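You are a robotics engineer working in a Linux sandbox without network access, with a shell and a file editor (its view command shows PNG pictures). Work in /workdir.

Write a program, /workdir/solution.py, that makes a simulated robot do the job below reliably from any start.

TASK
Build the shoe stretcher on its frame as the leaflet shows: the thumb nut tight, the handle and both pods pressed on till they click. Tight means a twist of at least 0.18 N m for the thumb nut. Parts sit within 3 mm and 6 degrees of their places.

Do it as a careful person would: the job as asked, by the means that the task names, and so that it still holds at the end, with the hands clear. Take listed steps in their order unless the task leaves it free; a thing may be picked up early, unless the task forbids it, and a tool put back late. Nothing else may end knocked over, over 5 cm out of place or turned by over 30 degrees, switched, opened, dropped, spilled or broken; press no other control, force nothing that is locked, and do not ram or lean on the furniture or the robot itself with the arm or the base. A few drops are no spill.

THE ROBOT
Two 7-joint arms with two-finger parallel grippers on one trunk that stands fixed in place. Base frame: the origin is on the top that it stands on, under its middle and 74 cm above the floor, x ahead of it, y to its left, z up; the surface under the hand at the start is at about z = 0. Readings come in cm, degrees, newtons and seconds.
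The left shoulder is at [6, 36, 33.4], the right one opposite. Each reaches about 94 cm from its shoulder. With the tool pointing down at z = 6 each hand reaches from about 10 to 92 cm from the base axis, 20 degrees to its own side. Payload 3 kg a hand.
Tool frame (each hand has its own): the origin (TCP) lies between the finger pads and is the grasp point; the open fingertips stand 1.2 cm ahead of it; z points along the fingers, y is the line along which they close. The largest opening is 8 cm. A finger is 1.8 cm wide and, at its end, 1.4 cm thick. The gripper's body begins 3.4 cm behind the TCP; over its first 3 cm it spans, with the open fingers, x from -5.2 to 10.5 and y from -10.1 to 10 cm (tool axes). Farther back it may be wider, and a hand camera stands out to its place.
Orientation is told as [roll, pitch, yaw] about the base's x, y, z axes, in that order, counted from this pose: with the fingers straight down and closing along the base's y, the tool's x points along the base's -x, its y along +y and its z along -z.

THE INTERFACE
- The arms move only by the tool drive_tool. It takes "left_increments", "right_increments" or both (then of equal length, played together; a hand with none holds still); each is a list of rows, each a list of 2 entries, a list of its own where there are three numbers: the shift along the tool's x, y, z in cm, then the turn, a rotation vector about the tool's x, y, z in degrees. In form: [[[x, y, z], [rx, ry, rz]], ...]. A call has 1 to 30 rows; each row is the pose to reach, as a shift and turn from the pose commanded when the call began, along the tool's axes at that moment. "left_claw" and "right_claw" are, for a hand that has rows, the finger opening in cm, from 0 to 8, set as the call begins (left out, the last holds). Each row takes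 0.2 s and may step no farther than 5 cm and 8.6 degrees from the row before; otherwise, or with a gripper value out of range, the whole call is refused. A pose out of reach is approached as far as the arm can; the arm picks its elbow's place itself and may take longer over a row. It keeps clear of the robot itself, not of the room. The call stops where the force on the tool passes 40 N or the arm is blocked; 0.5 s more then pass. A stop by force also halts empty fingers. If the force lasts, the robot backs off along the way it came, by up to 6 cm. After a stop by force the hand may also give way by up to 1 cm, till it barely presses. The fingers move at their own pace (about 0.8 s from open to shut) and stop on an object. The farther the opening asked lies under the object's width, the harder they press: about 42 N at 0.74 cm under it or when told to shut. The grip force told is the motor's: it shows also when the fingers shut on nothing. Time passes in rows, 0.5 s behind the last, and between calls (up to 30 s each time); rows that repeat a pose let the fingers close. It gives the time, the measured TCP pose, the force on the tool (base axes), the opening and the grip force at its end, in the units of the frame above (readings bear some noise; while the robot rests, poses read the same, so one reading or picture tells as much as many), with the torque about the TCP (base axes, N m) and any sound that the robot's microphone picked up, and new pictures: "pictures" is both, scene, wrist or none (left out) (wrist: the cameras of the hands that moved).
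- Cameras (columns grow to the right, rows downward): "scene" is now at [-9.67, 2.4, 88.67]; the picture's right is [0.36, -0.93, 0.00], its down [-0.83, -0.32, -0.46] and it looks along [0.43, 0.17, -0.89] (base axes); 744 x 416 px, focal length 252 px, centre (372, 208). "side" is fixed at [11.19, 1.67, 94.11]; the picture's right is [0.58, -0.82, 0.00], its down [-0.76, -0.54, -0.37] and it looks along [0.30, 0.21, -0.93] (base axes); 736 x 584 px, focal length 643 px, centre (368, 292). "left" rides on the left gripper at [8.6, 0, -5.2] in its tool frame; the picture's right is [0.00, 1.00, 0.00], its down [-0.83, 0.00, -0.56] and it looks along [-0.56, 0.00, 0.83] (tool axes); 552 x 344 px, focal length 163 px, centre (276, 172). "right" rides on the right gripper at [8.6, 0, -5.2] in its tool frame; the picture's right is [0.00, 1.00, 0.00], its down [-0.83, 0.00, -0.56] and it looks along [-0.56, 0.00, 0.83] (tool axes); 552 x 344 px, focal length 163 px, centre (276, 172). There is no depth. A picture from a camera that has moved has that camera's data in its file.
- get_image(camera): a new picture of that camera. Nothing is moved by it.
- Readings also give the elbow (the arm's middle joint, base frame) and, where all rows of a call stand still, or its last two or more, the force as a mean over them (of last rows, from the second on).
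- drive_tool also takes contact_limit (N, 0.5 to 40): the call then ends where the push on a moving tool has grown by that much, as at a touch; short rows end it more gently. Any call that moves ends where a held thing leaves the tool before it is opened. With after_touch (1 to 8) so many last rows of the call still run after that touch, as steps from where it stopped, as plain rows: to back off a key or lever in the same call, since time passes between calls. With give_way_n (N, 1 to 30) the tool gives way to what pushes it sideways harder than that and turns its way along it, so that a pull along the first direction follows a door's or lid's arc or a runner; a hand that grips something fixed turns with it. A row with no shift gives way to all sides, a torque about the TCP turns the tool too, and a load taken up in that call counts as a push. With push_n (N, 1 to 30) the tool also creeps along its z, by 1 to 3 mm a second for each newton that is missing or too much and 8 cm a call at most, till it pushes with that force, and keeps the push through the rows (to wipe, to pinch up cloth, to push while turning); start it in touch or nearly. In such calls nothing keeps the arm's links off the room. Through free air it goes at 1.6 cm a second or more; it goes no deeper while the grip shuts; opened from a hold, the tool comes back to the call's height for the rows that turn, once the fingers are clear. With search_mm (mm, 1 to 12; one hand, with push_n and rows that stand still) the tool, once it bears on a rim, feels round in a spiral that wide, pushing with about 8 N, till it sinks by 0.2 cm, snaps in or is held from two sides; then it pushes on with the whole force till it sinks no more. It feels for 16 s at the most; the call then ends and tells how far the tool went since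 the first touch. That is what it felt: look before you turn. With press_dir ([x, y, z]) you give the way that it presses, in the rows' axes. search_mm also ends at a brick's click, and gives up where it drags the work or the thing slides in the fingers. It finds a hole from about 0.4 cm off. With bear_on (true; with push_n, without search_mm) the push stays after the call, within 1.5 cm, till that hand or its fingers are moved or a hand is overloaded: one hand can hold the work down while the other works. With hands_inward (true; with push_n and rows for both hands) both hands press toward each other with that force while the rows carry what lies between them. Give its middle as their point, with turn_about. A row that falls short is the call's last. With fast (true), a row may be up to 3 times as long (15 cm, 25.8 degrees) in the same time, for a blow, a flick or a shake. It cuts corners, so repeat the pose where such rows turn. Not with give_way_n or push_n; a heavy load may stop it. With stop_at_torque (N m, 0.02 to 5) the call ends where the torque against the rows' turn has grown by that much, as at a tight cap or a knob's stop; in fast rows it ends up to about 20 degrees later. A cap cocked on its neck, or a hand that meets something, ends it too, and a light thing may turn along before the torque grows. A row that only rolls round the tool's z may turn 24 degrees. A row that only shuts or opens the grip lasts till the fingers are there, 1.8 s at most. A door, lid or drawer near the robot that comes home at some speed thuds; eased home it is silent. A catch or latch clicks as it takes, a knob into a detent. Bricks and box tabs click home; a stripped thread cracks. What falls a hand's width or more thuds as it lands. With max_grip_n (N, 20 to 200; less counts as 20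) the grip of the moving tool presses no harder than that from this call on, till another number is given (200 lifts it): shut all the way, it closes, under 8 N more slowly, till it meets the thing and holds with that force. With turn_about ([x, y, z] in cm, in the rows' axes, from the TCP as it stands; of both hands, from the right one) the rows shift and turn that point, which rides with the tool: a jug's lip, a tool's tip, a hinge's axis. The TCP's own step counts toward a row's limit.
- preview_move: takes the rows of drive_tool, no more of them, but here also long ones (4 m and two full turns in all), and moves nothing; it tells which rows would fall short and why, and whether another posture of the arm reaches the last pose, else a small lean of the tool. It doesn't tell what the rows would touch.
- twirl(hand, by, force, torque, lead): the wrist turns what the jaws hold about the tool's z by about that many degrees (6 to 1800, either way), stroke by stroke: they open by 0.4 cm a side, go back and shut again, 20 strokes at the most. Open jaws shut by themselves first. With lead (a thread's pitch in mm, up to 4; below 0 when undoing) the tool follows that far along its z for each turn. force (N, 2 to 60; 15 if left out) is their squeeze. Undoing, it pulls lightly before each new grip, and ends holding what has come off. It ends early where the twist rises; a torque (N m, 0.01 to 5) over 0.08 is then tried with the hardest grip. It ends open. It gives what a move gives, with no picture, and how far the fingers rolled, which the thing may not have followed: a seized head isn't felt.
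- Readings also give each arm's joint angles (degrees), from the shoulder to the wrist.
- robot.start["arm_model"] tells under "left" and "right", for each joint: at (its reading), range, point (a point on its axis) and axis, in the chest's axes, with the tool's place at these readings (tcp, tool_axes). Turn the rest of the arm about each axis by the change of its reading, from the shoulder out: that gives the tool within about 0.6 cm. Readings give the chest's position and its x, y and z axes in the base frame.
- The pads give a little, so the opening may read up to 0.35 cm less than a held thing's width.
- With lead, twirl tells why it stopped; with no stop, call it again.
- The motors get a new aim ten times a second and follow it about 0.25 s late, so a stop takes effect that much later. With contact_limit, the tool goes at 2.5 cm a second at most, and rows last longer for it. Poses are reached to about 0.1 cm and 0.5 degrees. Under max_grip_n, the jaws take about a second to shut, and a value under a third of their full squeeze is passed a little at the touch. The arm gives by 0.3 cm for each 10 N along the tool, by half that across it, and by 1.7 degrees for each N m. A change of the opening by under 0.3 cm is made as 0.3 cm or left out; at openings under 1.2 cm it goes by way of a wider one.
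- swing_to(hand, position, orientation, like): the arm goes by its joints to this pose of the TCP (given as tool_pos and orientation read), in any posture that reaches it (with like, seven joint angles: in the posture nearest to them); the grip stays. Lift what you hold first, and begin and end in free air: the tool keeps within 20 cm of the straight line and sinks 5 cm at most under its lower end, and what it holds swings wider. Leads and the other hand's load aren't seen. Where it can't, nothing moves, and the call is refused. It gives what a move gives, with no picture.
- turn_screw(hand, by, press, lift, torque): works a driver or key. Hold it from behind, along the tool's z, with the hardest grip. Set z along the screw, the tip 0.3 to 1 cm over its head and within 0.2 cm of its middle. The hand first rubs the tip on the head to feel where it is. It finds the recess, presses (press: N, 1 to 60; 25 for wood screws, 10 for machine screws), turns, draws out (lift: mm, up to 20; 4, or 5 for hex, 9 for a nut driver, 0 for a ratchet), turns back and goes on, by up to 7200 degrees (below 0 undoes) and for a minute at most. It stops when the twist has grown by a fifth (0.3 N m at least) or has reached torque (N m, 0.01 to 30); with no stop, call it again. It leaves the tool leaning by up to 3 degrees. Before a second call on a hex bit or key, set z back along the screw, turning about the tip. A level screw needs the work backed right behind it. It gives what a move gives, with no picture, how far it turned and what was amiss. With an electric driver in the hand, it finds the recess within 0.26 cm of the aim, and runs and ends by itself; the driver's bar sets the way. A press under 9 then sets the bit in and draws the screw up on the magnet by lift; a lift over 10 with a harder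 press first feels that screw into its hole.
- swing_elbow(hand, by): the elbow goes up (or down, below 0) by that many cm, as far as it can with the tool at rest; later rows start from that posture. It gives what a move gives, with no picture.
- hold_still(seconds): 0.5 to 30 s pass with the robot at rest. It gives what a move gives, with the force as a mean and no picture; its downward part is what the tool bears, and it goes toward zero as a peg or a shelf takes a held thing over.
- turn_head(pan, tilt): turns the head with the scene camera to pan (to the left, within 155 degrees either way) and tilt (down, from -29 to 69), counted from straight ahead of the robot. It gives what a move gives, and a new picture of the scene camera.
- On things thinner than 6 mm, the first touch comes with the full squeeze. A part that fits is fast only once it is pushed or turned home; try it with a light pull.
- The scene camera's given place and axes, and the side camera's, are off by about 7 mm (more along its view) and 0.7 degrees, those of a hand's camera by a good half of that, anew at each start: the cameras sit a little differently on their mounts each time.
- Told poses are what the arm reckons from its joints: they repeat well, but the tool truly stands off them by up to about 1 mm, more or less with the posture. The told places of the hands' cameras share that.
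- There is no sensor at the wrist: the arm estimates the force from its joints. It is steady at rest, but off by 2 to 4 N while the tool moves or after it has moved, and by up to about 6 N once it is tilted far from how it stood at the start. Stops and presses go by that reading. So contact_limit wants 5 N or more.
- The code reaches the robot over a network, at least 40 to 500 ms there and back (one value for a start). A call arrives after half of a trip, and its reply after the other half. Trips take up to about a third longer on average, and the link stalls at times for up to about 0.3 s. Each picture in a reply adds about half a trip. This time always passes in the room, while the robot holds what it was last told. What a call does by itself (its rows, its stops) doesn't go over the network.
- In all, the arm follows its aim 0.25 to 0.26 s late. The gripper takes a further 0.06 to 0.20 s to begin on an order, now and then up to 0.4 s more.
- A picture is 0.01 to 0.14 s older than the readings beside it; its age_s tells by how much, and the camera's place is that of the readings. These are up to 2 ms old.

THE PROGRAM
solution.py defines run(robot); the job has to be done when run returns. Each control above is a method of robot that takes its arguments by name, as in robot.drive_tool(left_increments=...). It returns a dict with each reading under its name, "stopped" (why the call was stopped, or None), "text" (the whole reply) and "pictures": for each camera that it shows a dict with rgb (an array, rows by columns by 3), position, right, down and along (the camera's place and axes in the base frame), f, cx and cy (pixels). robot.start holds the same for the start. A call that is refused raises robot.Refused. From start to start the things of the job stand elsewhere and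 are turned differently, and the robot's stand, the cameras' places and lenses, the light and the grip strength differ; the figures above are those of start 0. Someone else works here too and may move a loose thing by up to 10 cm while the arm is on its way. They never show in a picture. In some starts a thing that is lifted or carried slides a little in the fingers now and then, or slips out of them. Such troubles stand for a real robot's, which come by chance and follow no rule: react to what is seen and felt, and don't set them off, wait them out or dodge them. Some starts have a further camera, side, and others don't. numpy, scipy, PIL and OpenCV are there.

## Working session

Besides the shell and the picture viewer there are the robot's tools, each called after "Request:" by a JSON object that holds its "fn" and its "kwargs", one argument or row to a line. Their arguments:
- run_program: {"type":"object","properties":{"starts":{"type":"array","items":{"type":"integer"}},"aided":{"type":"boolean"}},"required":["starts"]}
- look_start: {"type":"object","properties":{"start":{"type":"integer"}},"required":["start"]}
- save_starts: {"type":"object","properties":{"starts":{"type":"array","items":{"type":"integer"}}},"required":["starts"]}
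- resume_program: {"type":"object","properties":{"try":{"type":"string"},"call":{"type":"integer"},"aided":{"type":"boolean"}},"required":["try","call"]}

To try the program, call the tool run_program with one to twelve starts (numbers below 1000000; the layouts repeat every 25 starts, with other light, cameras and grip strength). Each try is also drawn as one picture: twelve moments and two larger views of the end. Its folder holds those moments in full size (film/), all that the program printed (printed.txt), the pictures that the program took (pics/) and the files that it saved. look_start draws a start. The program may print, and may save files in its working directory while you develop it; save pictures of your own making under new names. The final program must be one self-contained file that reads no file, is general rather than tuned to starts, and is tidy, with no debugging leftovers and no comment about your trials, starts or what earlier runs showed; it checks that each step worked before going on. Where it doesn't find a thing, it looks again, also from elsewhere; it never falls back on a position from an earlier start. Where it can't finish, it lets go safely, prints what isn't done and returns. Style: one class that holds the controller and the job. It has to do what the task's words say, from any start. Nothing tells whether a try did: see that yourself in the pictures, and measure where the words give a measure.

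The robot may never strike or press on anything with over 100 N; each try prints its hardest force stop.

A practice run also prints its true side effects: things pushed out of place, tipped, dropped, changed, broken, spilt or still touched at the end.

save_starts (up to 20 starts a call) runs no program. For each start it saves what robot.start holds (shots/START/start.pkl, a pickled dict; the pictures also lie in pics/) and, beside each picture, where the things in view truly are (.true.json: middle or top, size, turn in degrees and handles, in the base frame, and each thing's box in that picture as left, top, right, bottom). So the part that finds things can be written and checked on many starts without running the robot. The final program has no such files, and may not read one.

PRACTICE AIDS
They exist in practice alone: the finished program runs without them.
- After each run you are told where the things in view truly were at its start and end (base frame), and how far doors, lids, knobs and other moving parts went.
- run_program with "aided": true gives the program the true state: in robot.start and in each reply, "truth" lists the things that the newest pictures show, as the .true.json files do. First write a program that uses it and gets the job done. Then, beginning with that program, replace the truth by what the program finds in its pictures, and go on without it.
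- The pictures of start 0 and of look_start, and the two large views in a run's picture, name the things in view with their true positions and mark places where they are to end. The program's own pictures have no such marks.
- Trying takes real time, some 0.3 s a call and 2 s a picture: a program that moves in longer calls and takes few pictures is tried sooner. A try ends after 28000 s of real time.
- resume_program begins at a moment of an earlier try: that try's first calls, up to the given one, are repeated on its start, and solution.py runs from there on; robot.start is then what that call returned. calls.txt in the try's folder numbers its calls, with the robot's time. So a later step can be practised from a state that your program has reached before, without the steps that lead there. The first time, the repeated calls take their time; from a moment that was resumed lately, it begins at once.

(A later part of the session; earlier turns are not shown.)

```bash
cd /workdir; ls; ls runs | tail -12; cat /tmp/da.txt | tail -30; wc -l src/*
```

```text
__pycache__
dev
mk.sh
pics
runs
shots
solution.py
src
start0
t_truth.py
032_start167
032_start168
032_start170
032_start174
033_start200
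033_start201
033_start202
033_start204
033_start205
033_start208
033_start210
033_start211
3 nut [-13.9 -26.    1.1] hd -24 top sh23 sh23 sh25 sh28 
19 right half [11.1 -6.6  1.1] hd -87 top ri17 
   101 src/a_math.py
   171 src/b_shapes.py
    73 src/c_arm.py
   311 src/d_vision.py
   113 src/e_parts.py
   449 src/f_plan.py
   174 src/g_see.py
   568 src/h_job.py
  1960 total
```

```bash
cd /workdir; cat src/h_job.py
```

```text
# ---------------------------------------------------------------- the robot at work

SURVEY = ((-16, -2, 19, 0), (2, -2, 14, 0), (24, -2, 19, 0), (29, -1, 19, -90), (3, -1, 14, -90), (-15, -1, 19, -90),
          (-14, -4, 19, -179), (0, 1, 14, -179), (22, -1, 19, -179))
SWEEP = ((0.2, 0.2), (0.2, 0.5), (0.2, 0.8), (0.5, 0.8), (0.8, 0.8), (0.75, 0.5), (0.8, 0.2), (0.5, 0.2))
PROBES = ((0, 0), (0, 0), (0.17, 0), (-0.17, 0), (0, 0.17), (0, -0.17))
SEATED = 0.22
SHOWN = 0.37


class Fitter:
    """Drives the arms through the job, one at a time. A step that goes wrong raises RuntimeError and is tried afresh."""

    def __init__(self, robot):
        self.robot, self.state = robot, robot.start
        self.arms = [arm_of(robot.start, hand) for hand in ("left", "right")]
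        self.world = {}
        self.lost, self.stuck, self.fast = set(PARTS), set(), set()
        self.leads = {}
        self.mounted = []
        self.held = None
        self.clicks = 0
        self.misses, self.doubts = Counter(), Counter()
        self.rng = np.random.default_rng(0)

    # ------------------------------------------------------------ moving

    def reading(self, key):
        return self.state[f"{self.arm.hand}_{key}"]

    @property
    def tool(self):
        return tool_pose(self.reading("tool_pos"), *self.reading("orientation"))

    @property
    def joints(self):
        return np.array([self.reading("joint angles")], float)

    @property
    def opening(self):
        return self.reading("opening")

    @property
    def load(self):
        return carry(self.held.pose, SHAPES[self.held.name].hull) if self.held else NO_LOAD

    def ground(self):
        return terrain(self.world, [self.held.name] if self.held else [])

    def listen(self, reply):
        self.clicks += any(word in str(reply.get("heard")) for word in ("snap", "click"))

    def note(self, state):
        """Takes in the reply to a move and notices a part that has slipped."""
        self.state = state
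        self.listen(state)
        if self.held and (self.opening < 0.3 or "left the tool" in (state["stopped"] or "")):
            name = self.held.name
            self.world[name], self.held = self.tool @ self.held.pose, None
            self.lost.add(name)
            raise RuntimeError(f"the {name} slipped out of the fingers")

    def drive(self, path, opening=None, **options):
        """Plays poses as rows and tells whether all of them were played."""
        if opening is not None:
            options[f"{self.arm.hand}_claw"] = float(np.clip(opening, 0, 8))
        for first in range(0, len(path), 20):
            rows = [step_of(inv(self.tool) @ T).reshape(2, 3).tolist() for T in path[first:first + 20]]
            self.note(self.robot.drive_tool(**{f"{self.arm.hand}_increments": rows}, **options))
            if self.state["stopped"] or any("out of reach" in key for key in self.state):
                return False
        return True

    def move(self, *goals, **options):
        return self.drive(through(self.tool, *goals), **options)

    def ease(self, goal, force=8, step=0.35):
        """Moves gently, creeping over the last of the way, and stops at a touch."""
        path = [self.tool, *line(self.tool, goal, step, 2)]
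        return self.drive(path[1:-2] + line(path[-3:][0], goal, 0.12, 2), contact_limit=force)

    def set_fingers(self, opening):
        self.drive([self.tool], opening)

    def travel(self, goal, ahead=(), opening=None, hint=np.zeros((0, 7))):
        """Goes to a pose clear of everything, in a posture from which the poses ahead can be followed."""
        ground = self.ground()
        for _ in range(3):
            now = leeway(self.arm, ground, self.joints)[0]
            for way in ways(ground, self.tool, goal, max(self.opening, opening or 0), self.load):
                least, joints = follow(self.arm, ground, self.joints, through(self.tool, *way, goal))
                if least[0] > min(0, now - 0.2) and follow(self.arm, ground, joints, ahead)[0] > 0:
                    if way[0][2, 3] > self.tool[2, 3] + 0.3:
                        self.move(way[0])
                    if self.move(*way[1:], goal, opening=opening):
                        return
                    break
            if not self.swing(ground, *arrivals(self.arm, ground, goal, ahead, hint)):
                break
            if self.move(*way_out(self.arm, ground, goal, self.load)[::-1], goal, opening=opening):
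                return
        raise RuntimeError("no way to a pose was found")

    def swing(self, ground, ends, leeways):
        """Swings the arm, high over the table, into one of some postures; tells whether it got there."""
        for tried in range(min(len(ends) + 1, 4) if len(ends) else 0):
            self.drive(way_out(self.arm, ground, self.tool, self.load))
            for stops in islice(swings(self.arm, ground, self.joints[0], ends, leeways), tried, tried + 1):
                with suppress(self.robot.Refused):
                    for joints, tool in zip(stops, forward(self.arm, stops)[0]):
                        angles = Rotation.from_matrix((tool @ DOWN)[:3, :3]).as_euler("xyz", degrees=True)
                        self.note(self.robot.swing_to(hand=self.arm.hand, position=tool[:3, 3].tolist(),
                                                      orientation=angles.tolist(), like=joints.tolist()))
                    return True
        return False

    def park(self):
        parked = np.array([PARKED[self.arm.hand]], float)
        if not self.swing(self.ground(), parked, np.zeros(1)):
            self.travel(forward(self.arm, parked)[0][0])

    def use(self, arm):
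        if arm is not self.arm:
            self.park()
            self.arm = arm

    def visit(self, goals, onward, opening):
        """Takes an arm to one of some poses, from which it can go on by a shift; gives that pose."""
        ground = self.ground()
        for arm in sorted(self.arms, key=lambda arm: arm is not self.arm):
            costs = cramp(arm, ground, goals, opening, opening) + turns_between(self.tool[None], goals)[0] / 45 + goals[:, 2, 3] / 2
            for goal in goals[np.argsort(costs)[:min(np.isfinite(costs).sum(), 5)]]:
                ahead = through(goal, shifted(goal, onward))
                if len(arrivals(arm, ground, goal, ahead, self.joints)[0]):
                    with suppress(RuntimeError):
                        self.use(arm)
                        self.travel(goal, ahead, opening)
                        return goal
        raise RuntimeError("no arm gets to a place")

    # ------------------------------------------------------------ looking

    def look(self):
        reply = self.robot.get_image(camera=self.arm.hand)
        self.listen(reply)
        return make_view(reply["pictures"][self.arm.hand], self.tool, self.opening, self.arm.mount)

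    def peek(self, place, yaws):
        """A list with a picture of a place, taken with one of some headings of the hand; empty if no arm gets there."""
        with suppress(RuntimeError):
            self.visit(lookouts(self.ground(), place, yaws), 0 * UP, 8)
            return [self.look()]
        return []

    def place(self, name, T):
        """Notes where a thing is. If it lies on its holder, that and the other part on it have come along."""
        before, self.world[name] = self.world.get(name, T), T
        self.lost.discard(name)
        self.leads.pop(name, None)
        if on_holder(name, self.world):
            holder, choices = HOLDERS[name][0], holders_under(name, T)
            old = self.world.get(holder, choices[0])
            self.world[holder] = min(choices, key=lambda H: apart(H, old)[1])
            for other in mates(name, self.world) if apart(before, T)[0] > 0.8 else ():
                self.world[other] = self.world[holder] @ inv(old) @ self.world[other]

    def search(self, name, views, area, hints=(), tries=(0,)):
        """Looks for a thing in an area of the pictures, once for each looseness. A doubtful match is kept as a lead."""
        others, fits = {other: T for other, T in self.world.items() if other not in self.lost}, []
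        hints = [*hints] + [H @ pose((HOLDERS[name][1], 0, 0)) @ PARTS[name].stances[0]
                            for other in mates(name, others) for H in holders_under(other, others[other])]
        for loose in tries:
            fits.append(best_in(name, stance_groups(name, name in self.world, loose), views, area, others, loose, self.rng, hints))
            if fits[-1][0] > FOUND - 0.08 * min(self.doubts[name], 4):
                self.place(name, fits[-1][1])
                return True
        self.leads[name] = max(fits, key=lambda fit: fit[0])[1]
        return False

    def bench(self):
        return self.world["frame"][:2, 3] + ((-30, -27), (29, 38))

    def survey(self):
        """Finds the frame, sets the cameras right by it and finds the parts round it."""
        left, right = self.arms
        self.arm = right
        self.move(at_height(self.tool, 36), forward(right, np.array([PARKED["right"]]))[0][0])
        self.arm = left
        for x, y in product((36, 42, 31), (22, 45, 0)):
            self.move(tool_pose((x, y, 32)))
            if self.search("frame", [self.look()], ((15, y - 42), (55, y + 42))):
                break
            self.doubts["frame"] += y == 0
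        else:
            raise RuntimeError("the frame was not found")
        views = []
        for dy, dx, z, yaw in SURVEY:
            x, y = self.world["frame"][:2, 3] + (dx, dy)
            self.move(tool_pose((x, y, z), yaw=max(yaw, np.degrees(np.arctan2(y - 36, x - 6)) - 200)))
            views.append(self.look())
        _, self.world["frame"], left.mount = calibrate(self.world["frame"], views, left.mount, self.rng)
        views += self.calibrate_right()
        for name in ("spindle", "wheel", "handle", "yoke", *HALVES, "heel", "nut", *SOCKETS):
            self.search(name, views, self.bench(), tries=(0, 0, 0))

    def calibrate_right(self):
        """Sets the right hand's camera right and gives its pictures. That arm stays unused if it can't see the frame well."""
        frame, right, views = self.world["frame"], self.arms.pop(), []
        if norm(frame[:2, 3] - right.base) < 75:
            self.use(right)
            for yaw in (-90, 0, 90, 170):
                with suppress(RuntimeError):
                    self.travel(tool_pose((*frame[:2, 3] - (0, 3), 15), yaw=yaw))
                    views.append(self.look())
        if len(views) > 2:
            fit, _, right.mount = calibrate(frame, views, right.mount, self.rng)
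            if fit > 0.55:
                self.arms.append(right)
                return views
        self.use(self.arms[0])
        return []

    def find(self, name):
        """Looks for a part from several sides of the place where it seemed to be, and then all over the bench."""
        views, lead = [], self.leads.pop(name, self.world.get(name))
        centre, hints = carry(lead, SHAPES[name].centre), [lead]
        seat = nearest_seat(name, lead, self.world["frame"])
        for yaw in heading(self.tool @ DOWN) + np.array([0, -90, 90, 180]):
            for view in self.peek(centre, yaw + np.array([0, -30, 30])):
                views.append(view)
                if norm((seat[:3, 3] - centre)[:2]) < 8:
                    hints.append(seated_seen(name, seat, self.world, view)[1])
                if len(views) > 1 and self.search(name, views, (centre - 13, centre + 13), hints, [int(len(views) > 2)]):
                    return
        low, high = self.bench()
        for shares in SWEEP:
            views += self.peek(np.r_[low + (high - low) * self.rng.normal(shares, 0.04), 0], np.arange(0, 360, 45))
        if not self.search(name, views, self.bench(), hints, (0, 0, 1, 1)):
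            self.doubts[name] += 1
            raise RuntimeError(f"the {name} was not found")

    def measure(self):
        """The pose of the held part and that of its seat, both from one picture."""
        held, view = self.held, self.look()
        held.support, self.world[held.name] = held_seen(held.name, self.tool @ held.pose, self.world, view)
        held.pose = inv(self.tool) @ self.world[held.name]
        frame = assembly_seen(self.world, self.mounted, view)
        return self.world[held.name], nearest_seat(held.name, self.world[held.name], frame)

    def check(self, name):
        """How far a part that was let go still is from its seat. The frame has play in its tray, so its pose is kept up."""
        view = self.look()
        frame = assembly_seen(self.world, self.mounted, view)
        seat = nearest_seat(name, self.world[name], frame)
        score, T = seated_seen(name, seat, self.world, view)
        if score < SHOWN:
            self.lost.add(name)
            raise RuntimeError(f"the {name} does not show on its seat")
        self.world[name] = T
        level = at_height(pose(frame[:3, 3], yaw=heading(frame)), 0)
        motion = self.world["frame"] @ nudge(step_of(inv(self.world["frame"]) @ level) / 2) @ inv(self.world["frame"])
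        self.world.update({other: motion @ self.world[other] for other in ("frame", *self.mounted)})
        return lag(name, T, seat, way_of(name, self.world))

    # ------------------------------------------------------------ taking and putting down

    def approach(self, name, move):
        """Hovers over a part and gives the tool pose that meets it, or None if it no longer lies as the move has it."""
        hover = backed(move.take)
        self.use(move.arm)
        self.travel(hover, through(hover, move.take) + move.path, move.grip.opening, move.postures)
        seen = still_there(name, self.world, self.look(), 0.15 + 0.08 * self.doubts[name], self.rng)
        if seen is None:
            self.doubts[name] += 1
            self.lost.add(name)
            return None
        self.world[name] = min(seen @ PARTS[name].alike, key=lambda T: apart(T @ move.grip.tool, move.take)[1])
        take = self.world[name] @ move.grip.tool
        shift, turn = apart(take, move.take)
        if shift > 0.6 or turn > 12:
            return None
        self.move(backed(take, 3))
        return take

    def shove(self, name, move, start):
        slide = move.put[:3, 3] - move.take[:3, 3]
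        self.lost.add(name)
        clear = self.ease(start)
        if clear:
            self.ease(shifted(start, slide), 12)
            self.world[name] = move.end
            self.move(shifted(self.tool, -0.4 * unit(slide)))
        self.back_out()
        if not clear:
            raise RuntimeError(f"the fingers did not get behind the {name}")
        self.lost.update(move.near)
        for other in move.near:
            self.find(other)

    def pick(self, name, grip, take):
        """Takes hold of a part; one that is stuck on the frame is drawn off."""
        if self.ease(take, 10) or apart(self.tool, take)[0] < 0.35:
            self.set_fingers(0)
        if not max(grip.width - 0.7, 0.3) < self.opening < grip.width + grip.play:
            self.set_fingers(grip.opening)
            self.back_out()
            self.lost.add(name)
            raise RuntimeError(f"the {name} did not come between the fingers")
        _, T = best_fit(name, [take @ grip.holds], self.look(), self.world, (0.15, 0.15, 0.04, 1.5, 1.5, 4), None)
        self.held = Record(name=name, grip=grip, origin=take @ grip.holds, pose=inv(self.tool) @ T)
        if name in self.stuck:
            self.stuck.remove(name)
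            self.ease(shifted(self.tool, -way_of(name, self.world) * (PARTS[name].gate + GATE_GAP)), 15)

    def let_go(self, gap):
        name = self.held.name
        self.world[name], self.held = self.tool @ self.held.pose, None
        self.set_fingers(self.opening + gap)

    def back_out(self):
        self.drive(line(self.tool, backed(self.tool), 1.2, 2))

    def put_down(self, end):
        name = self.held.name
        self.travel(raised(end @ inv(self.held.pose), 2), [end @ inv(self.held.pose)])
        self.measure()
        put = end @ inv(self.held.pose)
        self.move(raised(put, 1))
        self.ease(raised(put, -0.05))
        self.let_go(1.2)
        self.back_out()
        self.world[name] = end

    def put_back(self):
        """Puts the held part down where it was taken or, failing that, on whatever lies under it."""
        name = self.held.name
        self.lost.add(name)
        with suppress(RuntimeError):
            self.put_down(self.held.origin)
        if self.held:
            self.ease(raised(self.tool, -carry(self.tool, self.load)[:, 2].min()))
            self.let_go(1.2)
            self.back_out()

    # ------------------------------------------------------------ mounting

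    def aim(self, name, way, aside):
        """Brings the held part in line with its seat, just before it meets anything; gives its lag.

        Tiny moves stick, so each correction comes with a run-up.
        """
        item = PARTS[name]
        for remaining in range(4, -1, -1):
            T, seat = self.measure()
            if apart(self.held.pose, self.held.grip.holds)[1] > 20 or self.held.support < SHOWN:
                raise RuntimeError(f"the {name} has turned in the fingers")
            goal = shifted(seat, aside - way * (item.gate + GATE_GAP))
            miss = carry(goal, item.lead) - carry(T, item.lead)
            straight = apart(T, goal)[1] < item.lax
            if not remaining or (straight and norm(np.cross(miss, way)) < 0.07 and abs(miss @ way) < 0.3):
                return lag(name, T, seat, way)
            tool = shifted(self.tool, miss) if straight else goal @ inv(self.held.pose)
            self.move(shifted(tool, -way * RUN_UP), tool)

    def advance(self, name, way, distance, force, step):
        """Moves the held part along its way till it touches; gives its lag."""
        self.ease(shifted(self.tool, way * distance), force, step)
        return lag(name, *self.measure(), way)

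    def insert(self, name, move):
        """Brings the held part onto its pins or into its hole, and on as far as it goes under a light push."""
        item, way = PARTS[name], way_of(name, self.world)
        before = shifted(move.put, -way * (item.gate + GATE_GAP + RUN_UP - item.drop))
        self.travel(before, through(before, move.put))
        inside = item.gate - item.entry
        for _ in range(4):
            probe = np.insert(PROBES[self.misses[name] % len(PROBES)], np.abs(item.way).argmax(), 0)
            left = self.aim(name, way, self.world["frame"][:3, :3] @ probe)
            if name == "handle":
                self.push(way, 18, search_mm=3)
                left = lag(name, *self.measure(), way)
            else:
                left = self.advance(name, way, left - inside, 7, 0.15)
            if inside + 0.25 < left < item.gate - 0.12:
                left = self.advance(name, way, left - inside, 13, 0.15)
            if left < inside + 0.25:
                break
            self.misses[name] += 1
            self.move(shifted(self.tool, -way * (item.gate + GATE_GAP + RUN_UP - left)))
        else:
            raise RuntimeError(f"the {name} would not go on")
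        for force in (9, 14):
            if left > item.drop + 0.15 and name not in ("nut", *SOCKETS):
                left = self.advance(name, way, left - item.drop, force, 0.3)

    def shake_down(self, name):
        """Swings a toe half to and fro between the open fingers till it finds its short pin."""
        middle = self.tool
        for reach in (0.5, 0.9):
            if self.check(name) > 0.5:
                for side in (1, -1, 0):
                    self.ease(middle @ pose((0, side * reach, 0)), 7, 0.15)

    def push(self, way, force=30, **options):
        self.drive([self.tool] * 15, push_n=force, press_dir=(way @ self.tool[:3, :3]).tolist(), **options)

    def press(self, name):
        """Presses a part home with the shut fingers."""
        way, clicks = way_of(name, self.world), self.clicks
        seat = seat_of(name, self.world)
        point = carry(seat, PARTS[name].press) - way * lag(name, self.world[name], seat, way)
        level = abs(way[2]) < 0.5
        touch = point + (0.6 * UP - 0.95 * way if level else 1.2 * UP)
        start = self.visit(np.array([tool_pose(touch - 2 * way, yaw=heading(self.world["frame"]) + yaw)
                                     for yaw in range(0, 360, 180 if level else 30)]), 2.5 * way, 0)
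        self.ease(shifted(start, 2.1 * way))
        if name in CLICKING:
            self.push(way)
        else:
            self.ease(shifted(self.tool, way * PARTS[name].gate), 15, 0.15)
        self.move(start, raised(start, 2))
        if self.clicks > clicks:
            self.fast.add(name)

    def tighten(self):
        """Turns the nut, which is between the fingers, down its stud. The twist counts only with the fingers clear of the pins."""
        over = seat_of("nut", self.world)[:3, 3] + 1.25 * UP
        for _ in range(8):
            self.note(self.robot.twirl(hand=self.arm.hand, by=720, force=20, torque=0.3, lead=1.0))
            if "torque asked" in self.state["text"] and self.tool[2, 3] > over[2] - 0.42:
                self.fast.add("nut")
            if "nut" in self.fast or self.opening < 1:
                break
            self.set_fingers(3.7)
            self.move(tool_pose(over, yaw=heading(self.tool @ DOWN)))

    def mount(self, name, move):
        """Mounts the held part and lets go of it."""
        clicks = self.clicks
        self.insert(name, move)
        if name == "handle" and self.clicks == clicks:
            self.push(way_of(name, self.world))
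        if self.clicks > clicks:
            self.fast.add(name)
        if name == "nut":
            self.world[name], self.held = self.tool @ self.held.pose, None
            self.tighten()
        elif name in HALVES:
            self.let_go(0.5)
            self.shake_down(name)
        else:
            self.let_go(0.7)
        self.back_out()

    def home(self, name):
        """Whether a part is home: a click tells that, else the picture does, and the nut has to be tight as well."""
        if name in CLICKING:
            if name not in self.fast:
                self.check(name)
            return name in self.fast
        return self.check(name) < SEATED and (name != "nut" or name in self.fast)

    def finish(self, name):
        """Presses or turns a part that is on its way till it is home."""
        for remaining in range(3, -1, -1):
            if self.home(name):
                self.world[name] = nearest_seat(name, self.world[name], self.world["frame"])
                self.mounted.append(name)
                return
            if remaining and name == "nut":
                grip = PARTS[name].grips[0]
                goal = self.visit(backed(self.world[name] @ PARTS[name].alike @ grip.tool, 4.9), -4.5 * UP, grip.opening)
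                self.fast.discard(name)
                self.ease(backed(goal, -4.5))
                self.tighten()
                self.back_out()
            elif remaining:
                self.press(name)
        self.lost.add(name)
        if name != "nut":
            self.stuck.add(name)
        raise RuntimeError(f"the {name} would not go home")

    # ------------------------------------------------------------ the job

    def carry_out(self, name, move):
        """Shoves a part, or takes it and mounts it or puts it down elsewhere. If that fails, it goes back where it was."""
        try:
            take = self.approach(name, move)
            if take is None:
                print(f"The {name} does not lie where it seemed to.")
            elif move.kind == "shove":
                self.shove(name, move, take)
            elif move.kind == "mount":
                self.pick(name, move.grip, take)
                self.mount(name, move)
            else:
                self.pick(name, move.grip, take)
                self.put_down(move.end)
                if move.kind == "right":
                    self.lost.add(name)
            return take is not None
        except RuntimeError:
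            move.arm.mishaps.append(move.take)
            if self.held:
                move.arm.mishaps.append(move.put)
                self.put_back()
            raise

    def bring_on(self, name):
        if name in self.lost:
            self.find(name)
        if not engaged(name, self.world):
            self.stuck.discard(name)
        if name in self.stuck or not engaged(name, self.world):
            move = next_move(self.arms, name, self.world, name in self.stuck)
            if not move:
                self.lost.add(name)
                self.stuck.discard(name)
                raise RuntimeError(f"there is no way to take the {name}")
            if not self.carry_out(name, move) or move.kind != "mount":
                return
        self.finish(name)

    def prepare(self, name):
        """Makes sure of a part's place, and takes a small part out of a place that the assembly would wall in."""
        for _ in range(4):
            try:
                if name in self.lost:
                    self.find(name)
                move = name in ("heel", "nut", *SOCKETS) and early_move(self.arms, name, self.world)
                if not move or (self.carry_out(name, move) and move.kind == "stage"):
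                    return
            except RuntimeError as trouble:
                print(f"Trying again: {trouble}.")

    def work(self):
        self.survey()
        for name in sorted(ORDER, key=lambda name: name not in self.lost):
            self.prepare(name)
        for name in ORDER:
            for _ in range(16):
                try:
                    self.bring_on(name)
                except RuntimeError as trouble:
                    print(f"Trying again: {trouble}.")
                if name in self.mounted:
                    break
            else:
                raise RuntimeError(f"the {name} could not be mounted")

    def run(self):
        try:
            self.work()
        except (RuntimeError, self.robot.Refused) as trouble:
            print(f"Stopped: {trouble}.")
        with suppress(RuntimeError, self.robot.Refused):
            if "frame" in self.world:
                self.drive(way_out(self.arm, self.ground(), self.tool))
        missing = [name for name in ORDER if name not in self.mounted]
        print(f"Not done: {', '.join(missing)}." if missing else "The shoe stretcher is built.")


def run(robot):
    Fitter(robot).run()
```

```bash
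cd /workdir; cat src/f_plan.py
```

```text
# ---------------------------------------------------------------- keeping clear

CELL = 0.25
SPOTS = np.mgrid[-15:95:CELL, -70:115:CELL].transpose(1, 2, 0)
MAST = np.float32(100 * (norm(SPOTS - (1.6, 0.8), axis=2) < 5))
TRUNK = np.maximum(MAST, 42 * (norm(np.abs(SPOTS - (6, 0)) - (0, 36), axis=2) < 7.8))
HOME = {"left": (15, -20, 0, 135, 0, 65, -45), "right": (-15, -20, 0, 135, 0, 65, -45)}
PARKED = {"left": (-25, -33, -30, 142, -17, 68, -45), "right": (-42, -31, 13, 144, 8, 66, -33)}
NO_LOAD = np.zeros((0, 3))

HAND = np.concatenate([skin(faces(rings)[0], 0.9)[0] for rings in (
    box(-2.2, 2.2, -10.2, 10.2, -4.4, -3.4), box(-3.2, 3.2, -10.2, 10.2, -10, -4.4), box(-5.2, -3.2, -1.6, 1.6, -9, -4.4),
    box(3.2, 7.2, -1.6, 1.6, -9, -5), box(7.2, 10.5, -1.6, 1.6, -8, -4.2), lathe([(4.6, -20), (4.6, -10)]))]
    + [np.linspace((x, -y, z), (x, y, z), 17) for x, y, z in
       ((-2.2, 10.2, -3.4), (2.2, 10.2, -3.4), (-3.2, 10.2, -4.4), (3.2, 10.2, -4.4), (-5.2, 1.6, -4.4), (10.5, 1.6, -4.2))])
FINGERS = np.concatenate([np.r_[skin(faces(rings)[0], 0.35)[0], rings[0]] for rings in fingers(0)])


def finger_points(opening):
    return FINGERS + np.outer(np.repeat([-0.5, 0.5], len(FINGERS) // 2), (0, opening, 0))


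def cells(points):
    index = np.clip(np.round((points[..., :2] - SPOTS[0, 0]) / CELL).astype(int), 0, np.subtract(SPOTS.shape[:2], 1))
    return index[..., 0], index[..., 1]


def relief(things, heights=0):
    """A map of heights with some things on it."""
    heights = np.zeros(SPOTS.shape[:2], np.float32) + np.float32(heights)
    for name, T in things.items():
        points = carry(T, SHAPES[name].cloud)
        np.maximum.at(heights, cells(points), np.float32(points[:, 2]))
    return Record(heights=heights, grown={}, for_arm=cv2.dilate(np.maximum(heights, MAST), disc(6)))


def terrain(world, without=()):
    """The relief of the things, of the leaflet behind the frame and of the work places on both sides, but for where a part lies."""
    along, across = carry(inv(world["frame"]), np.insert(SPOTS, 2, 0, axis=2))[..., :2].transpose(2, 0, 1)
    leaflets = np.clip(1.4 * (across - 17.7), 0, 27) * ((np.abs(along + 2.2) < 21.5) | (along > 31) | (along < -44))
    neighbours = np.select([along < -56, along < -45, along > 29.5], [7, 1.5, 2.4], 0)
    for name in PARTS.keys() & world.keys():
        centre = carry(world[name], SHAPES[name].centre)
        if neighbours[cells(centre + np.outer((-1, 1), (0, SHAPES[name].radius, 0)))].any():
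            neighbours[norm(SPOTS - centre[:2], axis=2) < SHAPES[name].radius + 2] = 0
    return relief({name: T for name, T in world.items() if name not in without}, np.maximum(leaflets, neighbours))


def disc(radius):
    reach = int(radius / CELL)
    return np.uint8(np.hypot(*np.mgrid[-reach:reach + 1, -reach:reach + 1]) <= reach + 0.3)


def clearances(ground, poses, points, aside):
    """For each pose, how high each of some points that ride with it stays over all that lies within aside of it."""
    if aside not in ground.grown:
        ground.grown[aside] = np.maximum(cv2.dilate(ground.heights, disc(aside)), TRUNK)
    points = carry(poses, points)
    return points[..., 2] - ground.grown[aside][cells(points)]


def headroom(ground, poses, points, aside):
    return clearances(ground, poses, points, aside).min(1)


def cramp(arm, ground, tools, width, opening, allowance=0):
    """A cost for how tightly the hand fits at each tool pose, infinite where it doesn't, and for mishaps at like poses."""
    cost = np.full(len(tools), np.inf)
    wrist = norm(tools[:, :2, 3] - 25 * tools[:, :2, 2] - arm.base, axis=1)
    rows = np.flatnonzero((tools[:, 2, 2] < -0.15) & (wrist > 24) & (wrist < 79))
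    rows = rows[tools[rows, 2, 3] - 3.4 * tools[rows, 2, 2] > 10 * np.abs(tools[rows, 2, 1])]
    tips = np.r_[finger_points(width), finger_points(opening)]
    for price, finger_gap, hand_gap in ((6, 0, 0.25), (3, 0.25, 0.5), (1, 0.25, 1), (0, 0.5, 1.5)):
        rows = rows[headroom(ground, tools[rows], HAND, hand_gap) > 0.15 + hand_gap / 2]
        rows = rows[headroom(ground, tools[rows], tips, finger_gap * (not allowance)) > 0.04 - allowance]
        cost[rows] = price + 8 * np.abs(tools[rows, 2, 1]) + np.maximum(0, np.abs(wrist[rows] - 52) - 22) / 2
    for T in arm.mishaps:
        cost += 3 * np.exp(-(norm(tools[:, :3, 3] - T[:3, 3], axis=1) / 3) ** 2 - (turns_between(T[None], tools)[0] / 25) ** 2)
    return cost


def leeway(arm, ground, joints):
    """For rows of joint angles, about how many cm the arm is from its limits, from itself and from the room."""
    column, limb = arm_balls(arm, joints)
    own = norm(column[:, :, None] - limb[:, None], axis=3) - COLUMN_RADII[:, None] - LIMB_RADII
    room = limb[:, :9, 2] - LIMB_RADII[:9] - ground.for_arm[cells(limb[:, :9])]
    limits = np.minimum(joints - arm.low, arm.high - joints) / 4 - 0.4
    return np.minimum.reduce([own.min((1, 2)), room.min(1), limits.min(1)])


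def follow(arm, ground, joints, path):
    """For each posture, the least leeway while the tool follows a path (below zero where it can't) and the last angles."""
    least, joints = np.full(len(joints), 3.0), joints.copy()
    for tool in path:
        rows = np.flatnonzero(least > -1)
        if not len(rows):
            break
        joints[rows], there = inverse(arm, tool, joints[rows], 4)
        least[rows] = np.where(there, np.minimum(least[rows], leeway(arm, ground, joints[rows])), -9)
    return least, joints


def ways(ground, A, B, opening, load=NO_LOAD):
    """Paths from over A to over B that stay as low as the hand and its load allow, the plainest first."""
    yaw = (heading(B @ pose(yaw=90)) - heading(A @ pose(yaw=90)) + 180) % 360 - 180
    tilt = step_of(inv(A) @ pose(yaw=-yaw) @ B)[3:]
    shift = B[:3, 3] - A[:3, 3]
    points = np.r_[HAND, finger_points(opening), load]
    for turn_at, turn in product((None, 0.5, 1, 0), [yaw] + [yaw - np.copysign(360, yaw)] * int(abs(yaw) > 30)):
        corners = np.array([(0, 0), (1, 1)] if turn_at is None else [(0, 0), (turn_at, 0), (turn_at, 1), (1, 1)], float)
        steps = (np.diff(corners, axis=0) * (norm(shift) / 3, (abs(turn) + norm(tilt)) / 8)).max(1)
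        marks = np.r_[0, np.cumsum(steps + 1e-6)]
        at = np.linspace(0, marks[-1], 2 * int(np.ceil(marks[-1])) + 1)
        moved, turned = (np.interp(at, marks, share)[:, None] for share in corners.T)
        path = np.tile(A, (len(at), 1, 1))
        path[:, :3, :3] = (Rotation.from_euler("z", turned * turn, degrees=True).as_matrix() @ A[:3, :3]
                           @ Rotation.from_rotvec(turned * tilt, degrees=True).as_matrix())
        path[:, :3, 3] += moved * shift
        needed = path[:, 2, 3] + np.maximum(0, 0.9 - headroom(ground, path, points, 1.25))
        gaps = np.abs(np.subtract.outer(np.arange(len(at)), np.arange(len(at))))
        path[:, 2, 3] = (needed - 1.2 * np.maximum(gaps - 2, 0)).max(1)
        if path[:, 2, 3].max() < max(A[2, 3], B[2, 3], 25) + 1:
            yield list(path[::2])


def through(*poses):
    """Rows along straight lines through poses, the first left out."""
    return [row for A, B in zip(poses, poses[1:]) for row in line(A, B, 4.5, 8.4)]


def backed(tool, distance=4.5):
    return tool @ pose((0, 0, -distance))


def way_out(arm, ground, tool, load=NO_LOAD):
    """Rows from a tool pose up into free air, away from the shoulder and the mast where these are near."""
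    outward = np.r_[tool[:2, 3] - arm.base, 0]
    top = shifted(at_height(tool, max(tool[2, 3], 25)), unit(outward) * max(0, 38 - norm(outward)))
    top[0, 3] = max(top[0, 3], 32)
    return through(tool, *next(ways(ground, tool, top, 8, load), []), top)


def lookouts(ground, place, yaws):
    """Tool poses from which the camera sees a place well: from over it, and from higher up and farther back."""
    tools = np.array([tool_pose((*place[:2], max(place[2] + 11, 15) + back / 2), yaw=yaw) @ pose((2 + back, 0, 0))
                      for back, yaw in product((0, 10), yaws)])
    return shifted(tools, np.outer(np.clip(2 - headroom(ground, tools, HAND, 1.5), 0, 15), UP))


def arrivals(arm, ground, goal, ahead, hint):
    """Postures in free air that suit going down to a goal and on from there, and how much leeway each of them leaves."""
    joints = np.r_[postures(arm, goal), hint]
    coming, tops = follow(arm, ground, joints, [goal, *way_out(arm, ground, goal)])
    least = np.minimum(coming, follow(arm, ground, joints, ahead)[0]).clip(max=1.5)
    return tops[least > 0], least[least > 0]


def swings(arm, ground, joints, ends, leeways):
    """Rows of postures that lead through free air to one of the ends, in short steps; the best first."""
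    def clear(before, after):
        sweep = np.linspace(before, after, 16)
        return headroom(ground, forward(arm, sweep)[0], HAND, 1.25).min() > 5 and leeway(arm, ground, sweep).min() > -0.5

    for via, end in product(([], [HOME[arm.hand]]), ends[np.argsort(norm(ends - joints, axis=1) / 300 - leeways)]):
        stops = np.array([joints, *via, end])
        if all(map(clear, stops, stops[1:])):
            yield np.concatenate([np.linspace(before, after, 2 + int(np.abs(after - before)[:6].max() / 45))[1:]
                                  for before, after in zip(stops, stops[1:])])


# ---------------------------------------------------------------- choosing a move

STAGING_COST = 4
SHOVING_COST = 6.5


def workable(arm, ground, moves, ways_of):
    """The best of some moves that the arm can make in one go, with its path and the postures that it may begin in."""
    known, best, tried = {}, None, 0

    def usable(tool):
        key = tool.round(2).tobytes()
        if key not in known:
            joints = postures(arm, tool)
            least = follow(arm, ground, joints, [tool, backed(tool), *way_out(arm, ground, backed(tool))])[0]
            least *= headroom(ground, np.array([backed(tool, 2), backed(tool)]), HAND, 0.25).min() > 0.2
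            known[key] = joints[least > 0.3], least[least > 0.3]
        return known[key]

    for move in sorted(moves, key=lambda move: move.cost):
        if move.cost == np.inf or len(known) > 70 or tried > 14 or (best and move.cost > best.cost - 0.5):
            break
        if len(usable(move.take)[0]) and len(usable(move.put)[0]):
            tried += 1
            for way in ways_of(move):
                move.path = through(move.take, *way, move.put, backed(move.put)) + way_out(arm, ground, backed(move.put))
                joints, least = usable(move.take)
                least = np.minimum(least, follow(arm, ground, joints, move.path)[0])
                if least.max() > 0.3:
                    move.cost += 4 * max(0, 1.2 - least.max())
                    move.arm, move.postures = arm, joints[least > 0.3]
                    best = move if not best or move.cost < best.cost else best
                    break
    return best


def carrying(ground, name, run_in):
    """Gives the ways of a move that lifts a part; run_in leads to its last pose."""
    def ways_of(move):
        before = shifted(move.put, -run_in)
        return ([*way, before] for way in ways(ground, move.take, before, move.grip.width, carry(move.grip.holds, SHAPES[name].hull)))

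    return ways_of


def placing_move(arm, name, world, ends, run_in, kind):
    """Takes a part by one of its grips and brings it to one of the poses ends."""
    item, ground, mounting, moves = PARTS[name], terrain(world, [name]), kind == "mount", []
    for grip in item.grips:
        if grip.firm or not mounting:
            takes, puts = world[name] @ item.alike @ grip.tool, ends @ grip.tool
            take_costs = cramp(arm, ground, takes, grip.width, grip.opening)
            if np.isfinite(take_costs).any():
                put_costs = cramp(arm, ground, puts, grip.width, grip.width + 0.8, grip.proud * mounting)
                costs = grip.cost + take_costs[:, None] + put_costs + turns_between(takes, puts) / 90
                moves += [Record(kind=kind, cost=costs[i, j], grip=grip, take=takes[i], put=puts[j], end=ends[j])
                          for i, j in np.argwhere(np.isfinite(costs))]
    return workable(arm, ground, moves, carrying(ground, name, run_in))


def seat_of(name, world):
    return world["frame"] @ PARTS[name].seat


def cheapest(moves, good_enough):
    """The best of some moves, or the first that is good enough; they are worked out only as far as needed."""
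    best = None
    for move in filter(None, moves):
        best = move if not best or move.cost < best.cost else best
        if best.cost < good_enough:
            break
    return best


def mounting_move(arms, name, world):
    item = PARTS[name]
    ends = raised(seat_of(name, world), item.drop) @ item.alike
    run_in = way_of(name, world) * (item.gate + GATE_GAP + RUN_UP - item.drop)
    return cheapest((placing_move(arm, name, world, ends, run_in, "mount") for arm in arms), 2.5)


def roomy_spots(arm, name, world):
    """Places on the table to put a part down, the roomiest near by first."""
    heights = np.maximum(terrain(world, [name]).heights, TRUNK)
    heights[np.abs(SPOTS[..., 1] - world["frame"][1, 3]) > 34] += 1
    low, high = (cv2.distanceTransform(np.uint8(heights < top), cv2.DIST_L2, 5) * CELL for top in (0.1, 4.5))
    merit = (np.minimum(low - SHAPES[name].radius, 5) + np.minimum(high, 14) / 2 - norm(SPOTS - world[name][:2, 3], axis=2) / 12
             - np.maximum(np.abs(norm(SPOTS - arm.base, axis=2) - 50) - 18, 0) / 2 - np.maximum(18 - SPOTS[..., 0], 0))
    for _ in range(3):
        spot = SPOTS.reshape(-1, 2)[merit.argmax()]
        yield np.r_[spot, 0]
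        merit[norm(SPOTS - spot, axis=2) < 12] = -99


def staging_move(arm, arms, name, world, later):
    """A move to a roomy place from which the part can be mounted in the later world; its cost counts both."""
    stance = shifted(PARTS[name].stances[-1], -SHAPES[name].centre * (1, 1, 0))
    for spot in roomy_spots(arm, name, world):
        ends = np.array([pose(spot, yaw=yaw) @ stance for yaw in range(0, 360, 20)])
        while len(ends) and (move := placing_move(arm, name, world, ends, -2 * UP, "stage")):
            if then := mounting_move(arms, name, {**later, name: move.end}):
                move.cost += then.cost + STAGING_COST
                return move
            ends = ends[[apart(end, move.end)[1] > 50 for end in ends]]
    return None


def lean_from(name, T, stance):
    """The angle by which a part leans out of a stance, and the direction that would be up in it."""
    ups = PARTS[name].alike[:, :3, :3] @ stance[2, :3] @ T[:3, :3].T
    return np.degrees(np.arccos(ups[:, 2].max().clip(-1, 1))), ups[ups[:, 2].argmax()]


def toppled(name, T):
    return lean_from(name, T, PARTS[name].stances[-1])[0] > 20


def release(name, holds, stance):
    """The cost and the pose, over the origin, in which to let go of a held part so that it settles into a stance."""
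    shape, best = SHAPES[name], (np.inf, None)
    height = carry(stance, shape.centre)[2]
    for lean in range(-75, 76, 5):
        end = tool_pose((0, 0, 0), pitch=lean) @ holds
        tilt, up = lean_from(name, end, stance)
        if tilt < (33 if height < 3 else 8):
            end, tilt = (levelled(end, up, UP), 0) if tilt < 8 else (end, tilt)
            end = shifted(end, -carry(end, shape.centre))
            tool = end @ inv(holds)
            end = raised(end, -np.r_[carry(end, shape.hull), carry(tool, HAND) - 0.4, carry(tool, FINGERS) - 0.1][:, 2].min())
            cost = (tilt + 40 * max(carry(end, shape.centre)[2] - height, 0)) / 4 + abs(lean) / 45
            best = min(best, (cost, end), key=lambda option: option[0])
    return best


def pinches(name, T):
    """Grips that serve to set a fallen part right. The fingers close level, which turns the part square to them."""
    spun, alone = T @ PARTS[name].alike, relief({name: T})
    goals = [PARTS[name].stances[-1]] + [stance for stance in FALLEN[name].poses[:1] if lean_from(name, T, stance)[0] > 45]
    for point, axis, width in FALLEN[name].pinches:
        slopes = np.abs(spun[:, 2, axis])
        for lying in spun[slopes < min(slopes.min() + 0.1, 0.75)][:12]:
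            across, centre = lying[:3, axis], carry(lying, point)
            squared = levelled(lying @ pose(point), across, unit(across * (1, 1, 0))) @ pose(np.negative(point))
            opening = min(width + 1.4 + 4 * abs(across[2]), 8)
            for lean, yaw, lift in product(range(-50, 51, 10), (-90, 90), (0, 0.35, 0.7, 1)):
                tool = tool_pose(centre + lift * UP, pitch=lean, yaw=np.degrees(np.arctan2(across[1], across[0])) + yaw)
                if headroom(alone, tool[None], np.r_[HAND, finger_points(opening)], 0)[0] > 0:
                    for detour, goal in enumerate(goals):
                        cost, end = release(name, inv(tool) @ squared, goal)
                        if cost < 15:
                            yield Record(tool=inv(T) @ tool, holds=inv(tool) @ squared, width=width, opening=opening, play=0.7,
                                         end=end, cost=cost + 10 * detour + 2 * lift + 6 * abs(across[2]))


def righting_move(arm, name, world, grips):
    """Turns a part that has fallen over back into its stance, or part of the way there."""
    T, ground = world[name], terrain(world, [name])
    costs = np.array([grip.cost + cramp(arm, ground, (T @ grip.tool)[None], grip.width, grip.opening)[0] / 3 for grip in grips])

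    def moves_to(spot):
        for i in np.argsort(costs)[:40]:
            take, ends = T @ grips[i].tool, np.array([pose(spot, yaw=yaw) @ grips[i].end for yaw in range(0, 360, 30)])
            puts = ends @ inv(grips[i].holds)
            totals = costs[i] + cramp(arm, ground, puts, grips[i].width, grips[i].width + 1.2) / 3 + turns_between(take[None], puts)[0] / 90
            yield from (Record(kind="right", cost=cost, grip=grips[i], take=take, put=put, end=end) for cost, put, end in zip(totals, puts, ends))

    return cheapest((workable(arm, ground, moves_to(spot), carrying(ground, name, -2 * UP)) for spot in roomy_spots(arm, name, world)), np.inf)


def prods(name, T, bearing):
    """Tool poses with the fingertips just behind a part, and their grips. Spread fingers keep it from turning."""
    shape, alone = SHAPES[name], relief({name: T})
    hull, (way, aside, _) = carry(T, shape.hull), pose(yaw=bearing)[:3, :3].T
    length, breadth, height = np.ptp(hull @ np.c_[way, aside, UP], axis=0)
    spread = min(0.35 * breadth, 5)
    for (opening, yaw), lean, share, offset in product(((spread, 0), (spread, 180), *product([0], range(0, 360, 90))), LEANS,
                                                       (0.1, 0.55) if height > 1 else (0,), (0, -0.7, 0.7)):
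        tool, tips = tool_pose(carry(T, shape.centre) + offset * aside, pitch=lean, yaw=bearing + yaw) @ pose((0, 0, -1)), finger_points(opening)
        tool = raised(tool, 0.1 + hull[:, 2].min() + share * height - carry(tool, tips)[:, 2].min())
        row = shifted(tool, -np.outer(np.arange(shape.radius + 5, 0, -0.25), way))
        if first := np.argmax(headroom(alone, row, tips, 0.5) < 0.05):
            cost = abs(lean) / 20 + 2 * share + 4 * abs(offset) + min(length / breadth, 4) + (0 if opening else shape.radius / 2)
            yield row[first - 1], Record(tool=inv(T) @ row[first - 1], opening=opening, cost=cost)


def taking_costs(arms, ground, T, slides, grips, alike):
    """How hard it is to get hold of a part after each of some slides."""
    costs = np.full(len(slides), np.inf)
    for grip, arm in product(sorted(grips, key=lambda grip: grip.cost), arms):
        tools = T @ alike @ grip.tool
        for tool in tools[(tools[:, 2, 2] < -0.5) & (np.abs(tools[:, 2, 1]) < 0.19)]:
            if len(rows := np.flatnonzero(costs > grip.cost + 2)):
                costs[rows] = np.minimum(costs[rows], grip.cost + cramp(arm, ground, shifted(tool, slides[rows]), grip.width, grip.opening))
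    return costs


def slidable(ground, name, T, slides):
    """After which slides a part no more than grazes other things, beyond what it seems to do now."""
    sunk = (clearances(ground, shifted(T, np.r_[np.zeros((1, 3)), slides]), SHAPES[name].hull, 0) < -0.2).mean(1)
    return sunk[1:] < sunk[0] + 0.03


def distances_to_room(ground, name, T):
    """For slides of up to 30 cm each way, how far a part then still is from open ground, going round things."""
    slides = np.mgrid[-30:31, -30:31, 0:1].reshape(3, -1).T
    free = slidable(ground, name, T, slides).reshape(61, 61)
    far = np.float32(99 * (headroom(ground, shifted(T, slides), SHAPES[name].hull[::4], 6) < -0.5)).reshape(61, 61)
    for _ in range(50):
        far = np.where(free, np.minimum(far, cv2.erode(far, None) + 1), 99)
    return far


def shoving_move(arms, name, world, grips, alike):
    """Slides a part that lies on the table to where one of some grips can take it, or else part of the way to open ground.

    At a cost, small loose parts are swept along.
    """
    shape, T, moves = SHAPES[name], world[name], {arm.hand: [] for arm in arms}
    small = [other for other in ("nut", *SOCKETS) if other != name and other in world and not engaged(other, world)]
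    whole, ground, swept = terrain(world), terrain(world, [name]), terrain(world, [name, *small])
    far = distances_to_room(swept, name, T)
    for bearing in range(0, 360, 15) if carry(T, shape.hull)[:, 2].min() < 0.65 else ():
        slides = np.outer(np.arange(1, 25), pose(yaw=bearing)[:3, 0])
        slides = slides[:np.cumprod(slidable(swept, name, T, slides)).sum()]
        starts = [(cramp(arm, whole, take[None], grip.opening, grip.opening)[0], arm, take, grip)
                  for (take, grip), arm in product(prods(name, T, bearing) if len(slides) > 2 else (), arms)]
        starts = [start for start in starts if start[0] < np.inf]
        if not starts:
            continue
        goals = taking_costs(arms, ground, T, slides, grips, alike) + 3 * (headroom(ground, shifted(T, slides), shape.hull, 1.25) < -0.5)
        left = far[tuple(np.round(slides[1:-1, :2] + 30).astype(int).T)]
        goals = np.minimum(np.max([goals[:-2], goals[1:-1], goals[2:]], 0), np.where(left < far[30, 30] - 1.5, 14 + left, np.inf))
        goals += np.arange(len(goals)) / 3 + 8 * (1 - np.cumprod(slidable(ground, name, T, slides))[2:])
        for tight, arm, take, grip in starts if goals.min() < np.inf else ():
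            path = shifted(take, slides[:goals.argmin() + 3])
            tights = np.maximum.accumulate(cramp(arm, swept, path, grip.opening, grip.opening).clip(min=tight))[2:]
            costs = SHOVING_COST + grip.cost + goals[:len(tights)] + tights
            k = costs.argmin()
            near = [other for other in small if norm((path[:k + 3] - world[other])[:, :2, 3], axis=1).min() < 2 * shape.radius + 3]
            moves[arm.hand].append(Record(kind="shove", cost=costs[k], grip=grip, take=take, put=path[k + 2],
                                          end=shifted(T, slides[k + 1]), near=near))
    return cheapest((workable(arm, swept, moves[arm.hand], lambda move: [[]]) for arm in arms), 0)


def lifting_move(arms, name, world, stuck=False):
    """Mounts a part, or first puts it down somewhere better. A part that is stuck on the frame goes back to the table."""
    def moves():
        yield None if stuck else mounting_move(arms, name, world)
        yield from (staging_move(arm, arms, name, world, world) for arm in arms)

    return cheapest(moves(), STAGING_COST + 3)


def next_move(arms, name, world, stuck=False):
    """The next thing to do with a part: lift it, set it right or, where the hand has too little room for that, shove it."""
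    best = lifting_move(arms, name, world, stuck)
    if best and (best.cost < SHOVING_COST + 6 or toppled(name, world[name])):
        return best
    if toppled(name, world[name]):
        grips = list(pinches(name, world[name]))
        return cheapest((righting_move(arm, name, world, grips) for arm in arms), 0) or shoving_move(arms, name, world, grips[::3], UPRIGHT)
    shove = shoving_move(arms, name, world, PARTS[name].grips, PARTS[name].alike)
    if best and shove:
        then = lifting_move(arms, name, {**world, name: shove.end})
        return shove if then and then.cost + SHOVING_COST < best.cost else best
    return best or shove


def early_move(arms, name, world):
    """A move that gets a part out of a place that the parts before it would wall in, if it lies in one."""
    later = {**world, **{other: seat_of(other, world) for other in ORDER[:ORDER.index(name)]}}
    late = next_move(arms, name, later)
    if late and late.cost < 2.5 * STAGING_COST:
        return None
    early = cheapest((staging_move(arm, arms, name, world, later) for arm in arms), 2.5 * STAGING_COST)
    if not early and not late:
        return shoving_move(arms, name, world, PARTS[name].grips, PARTS[name].alike)
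    return early if early and (not late or early.cost < late.cost - 2) else None
```

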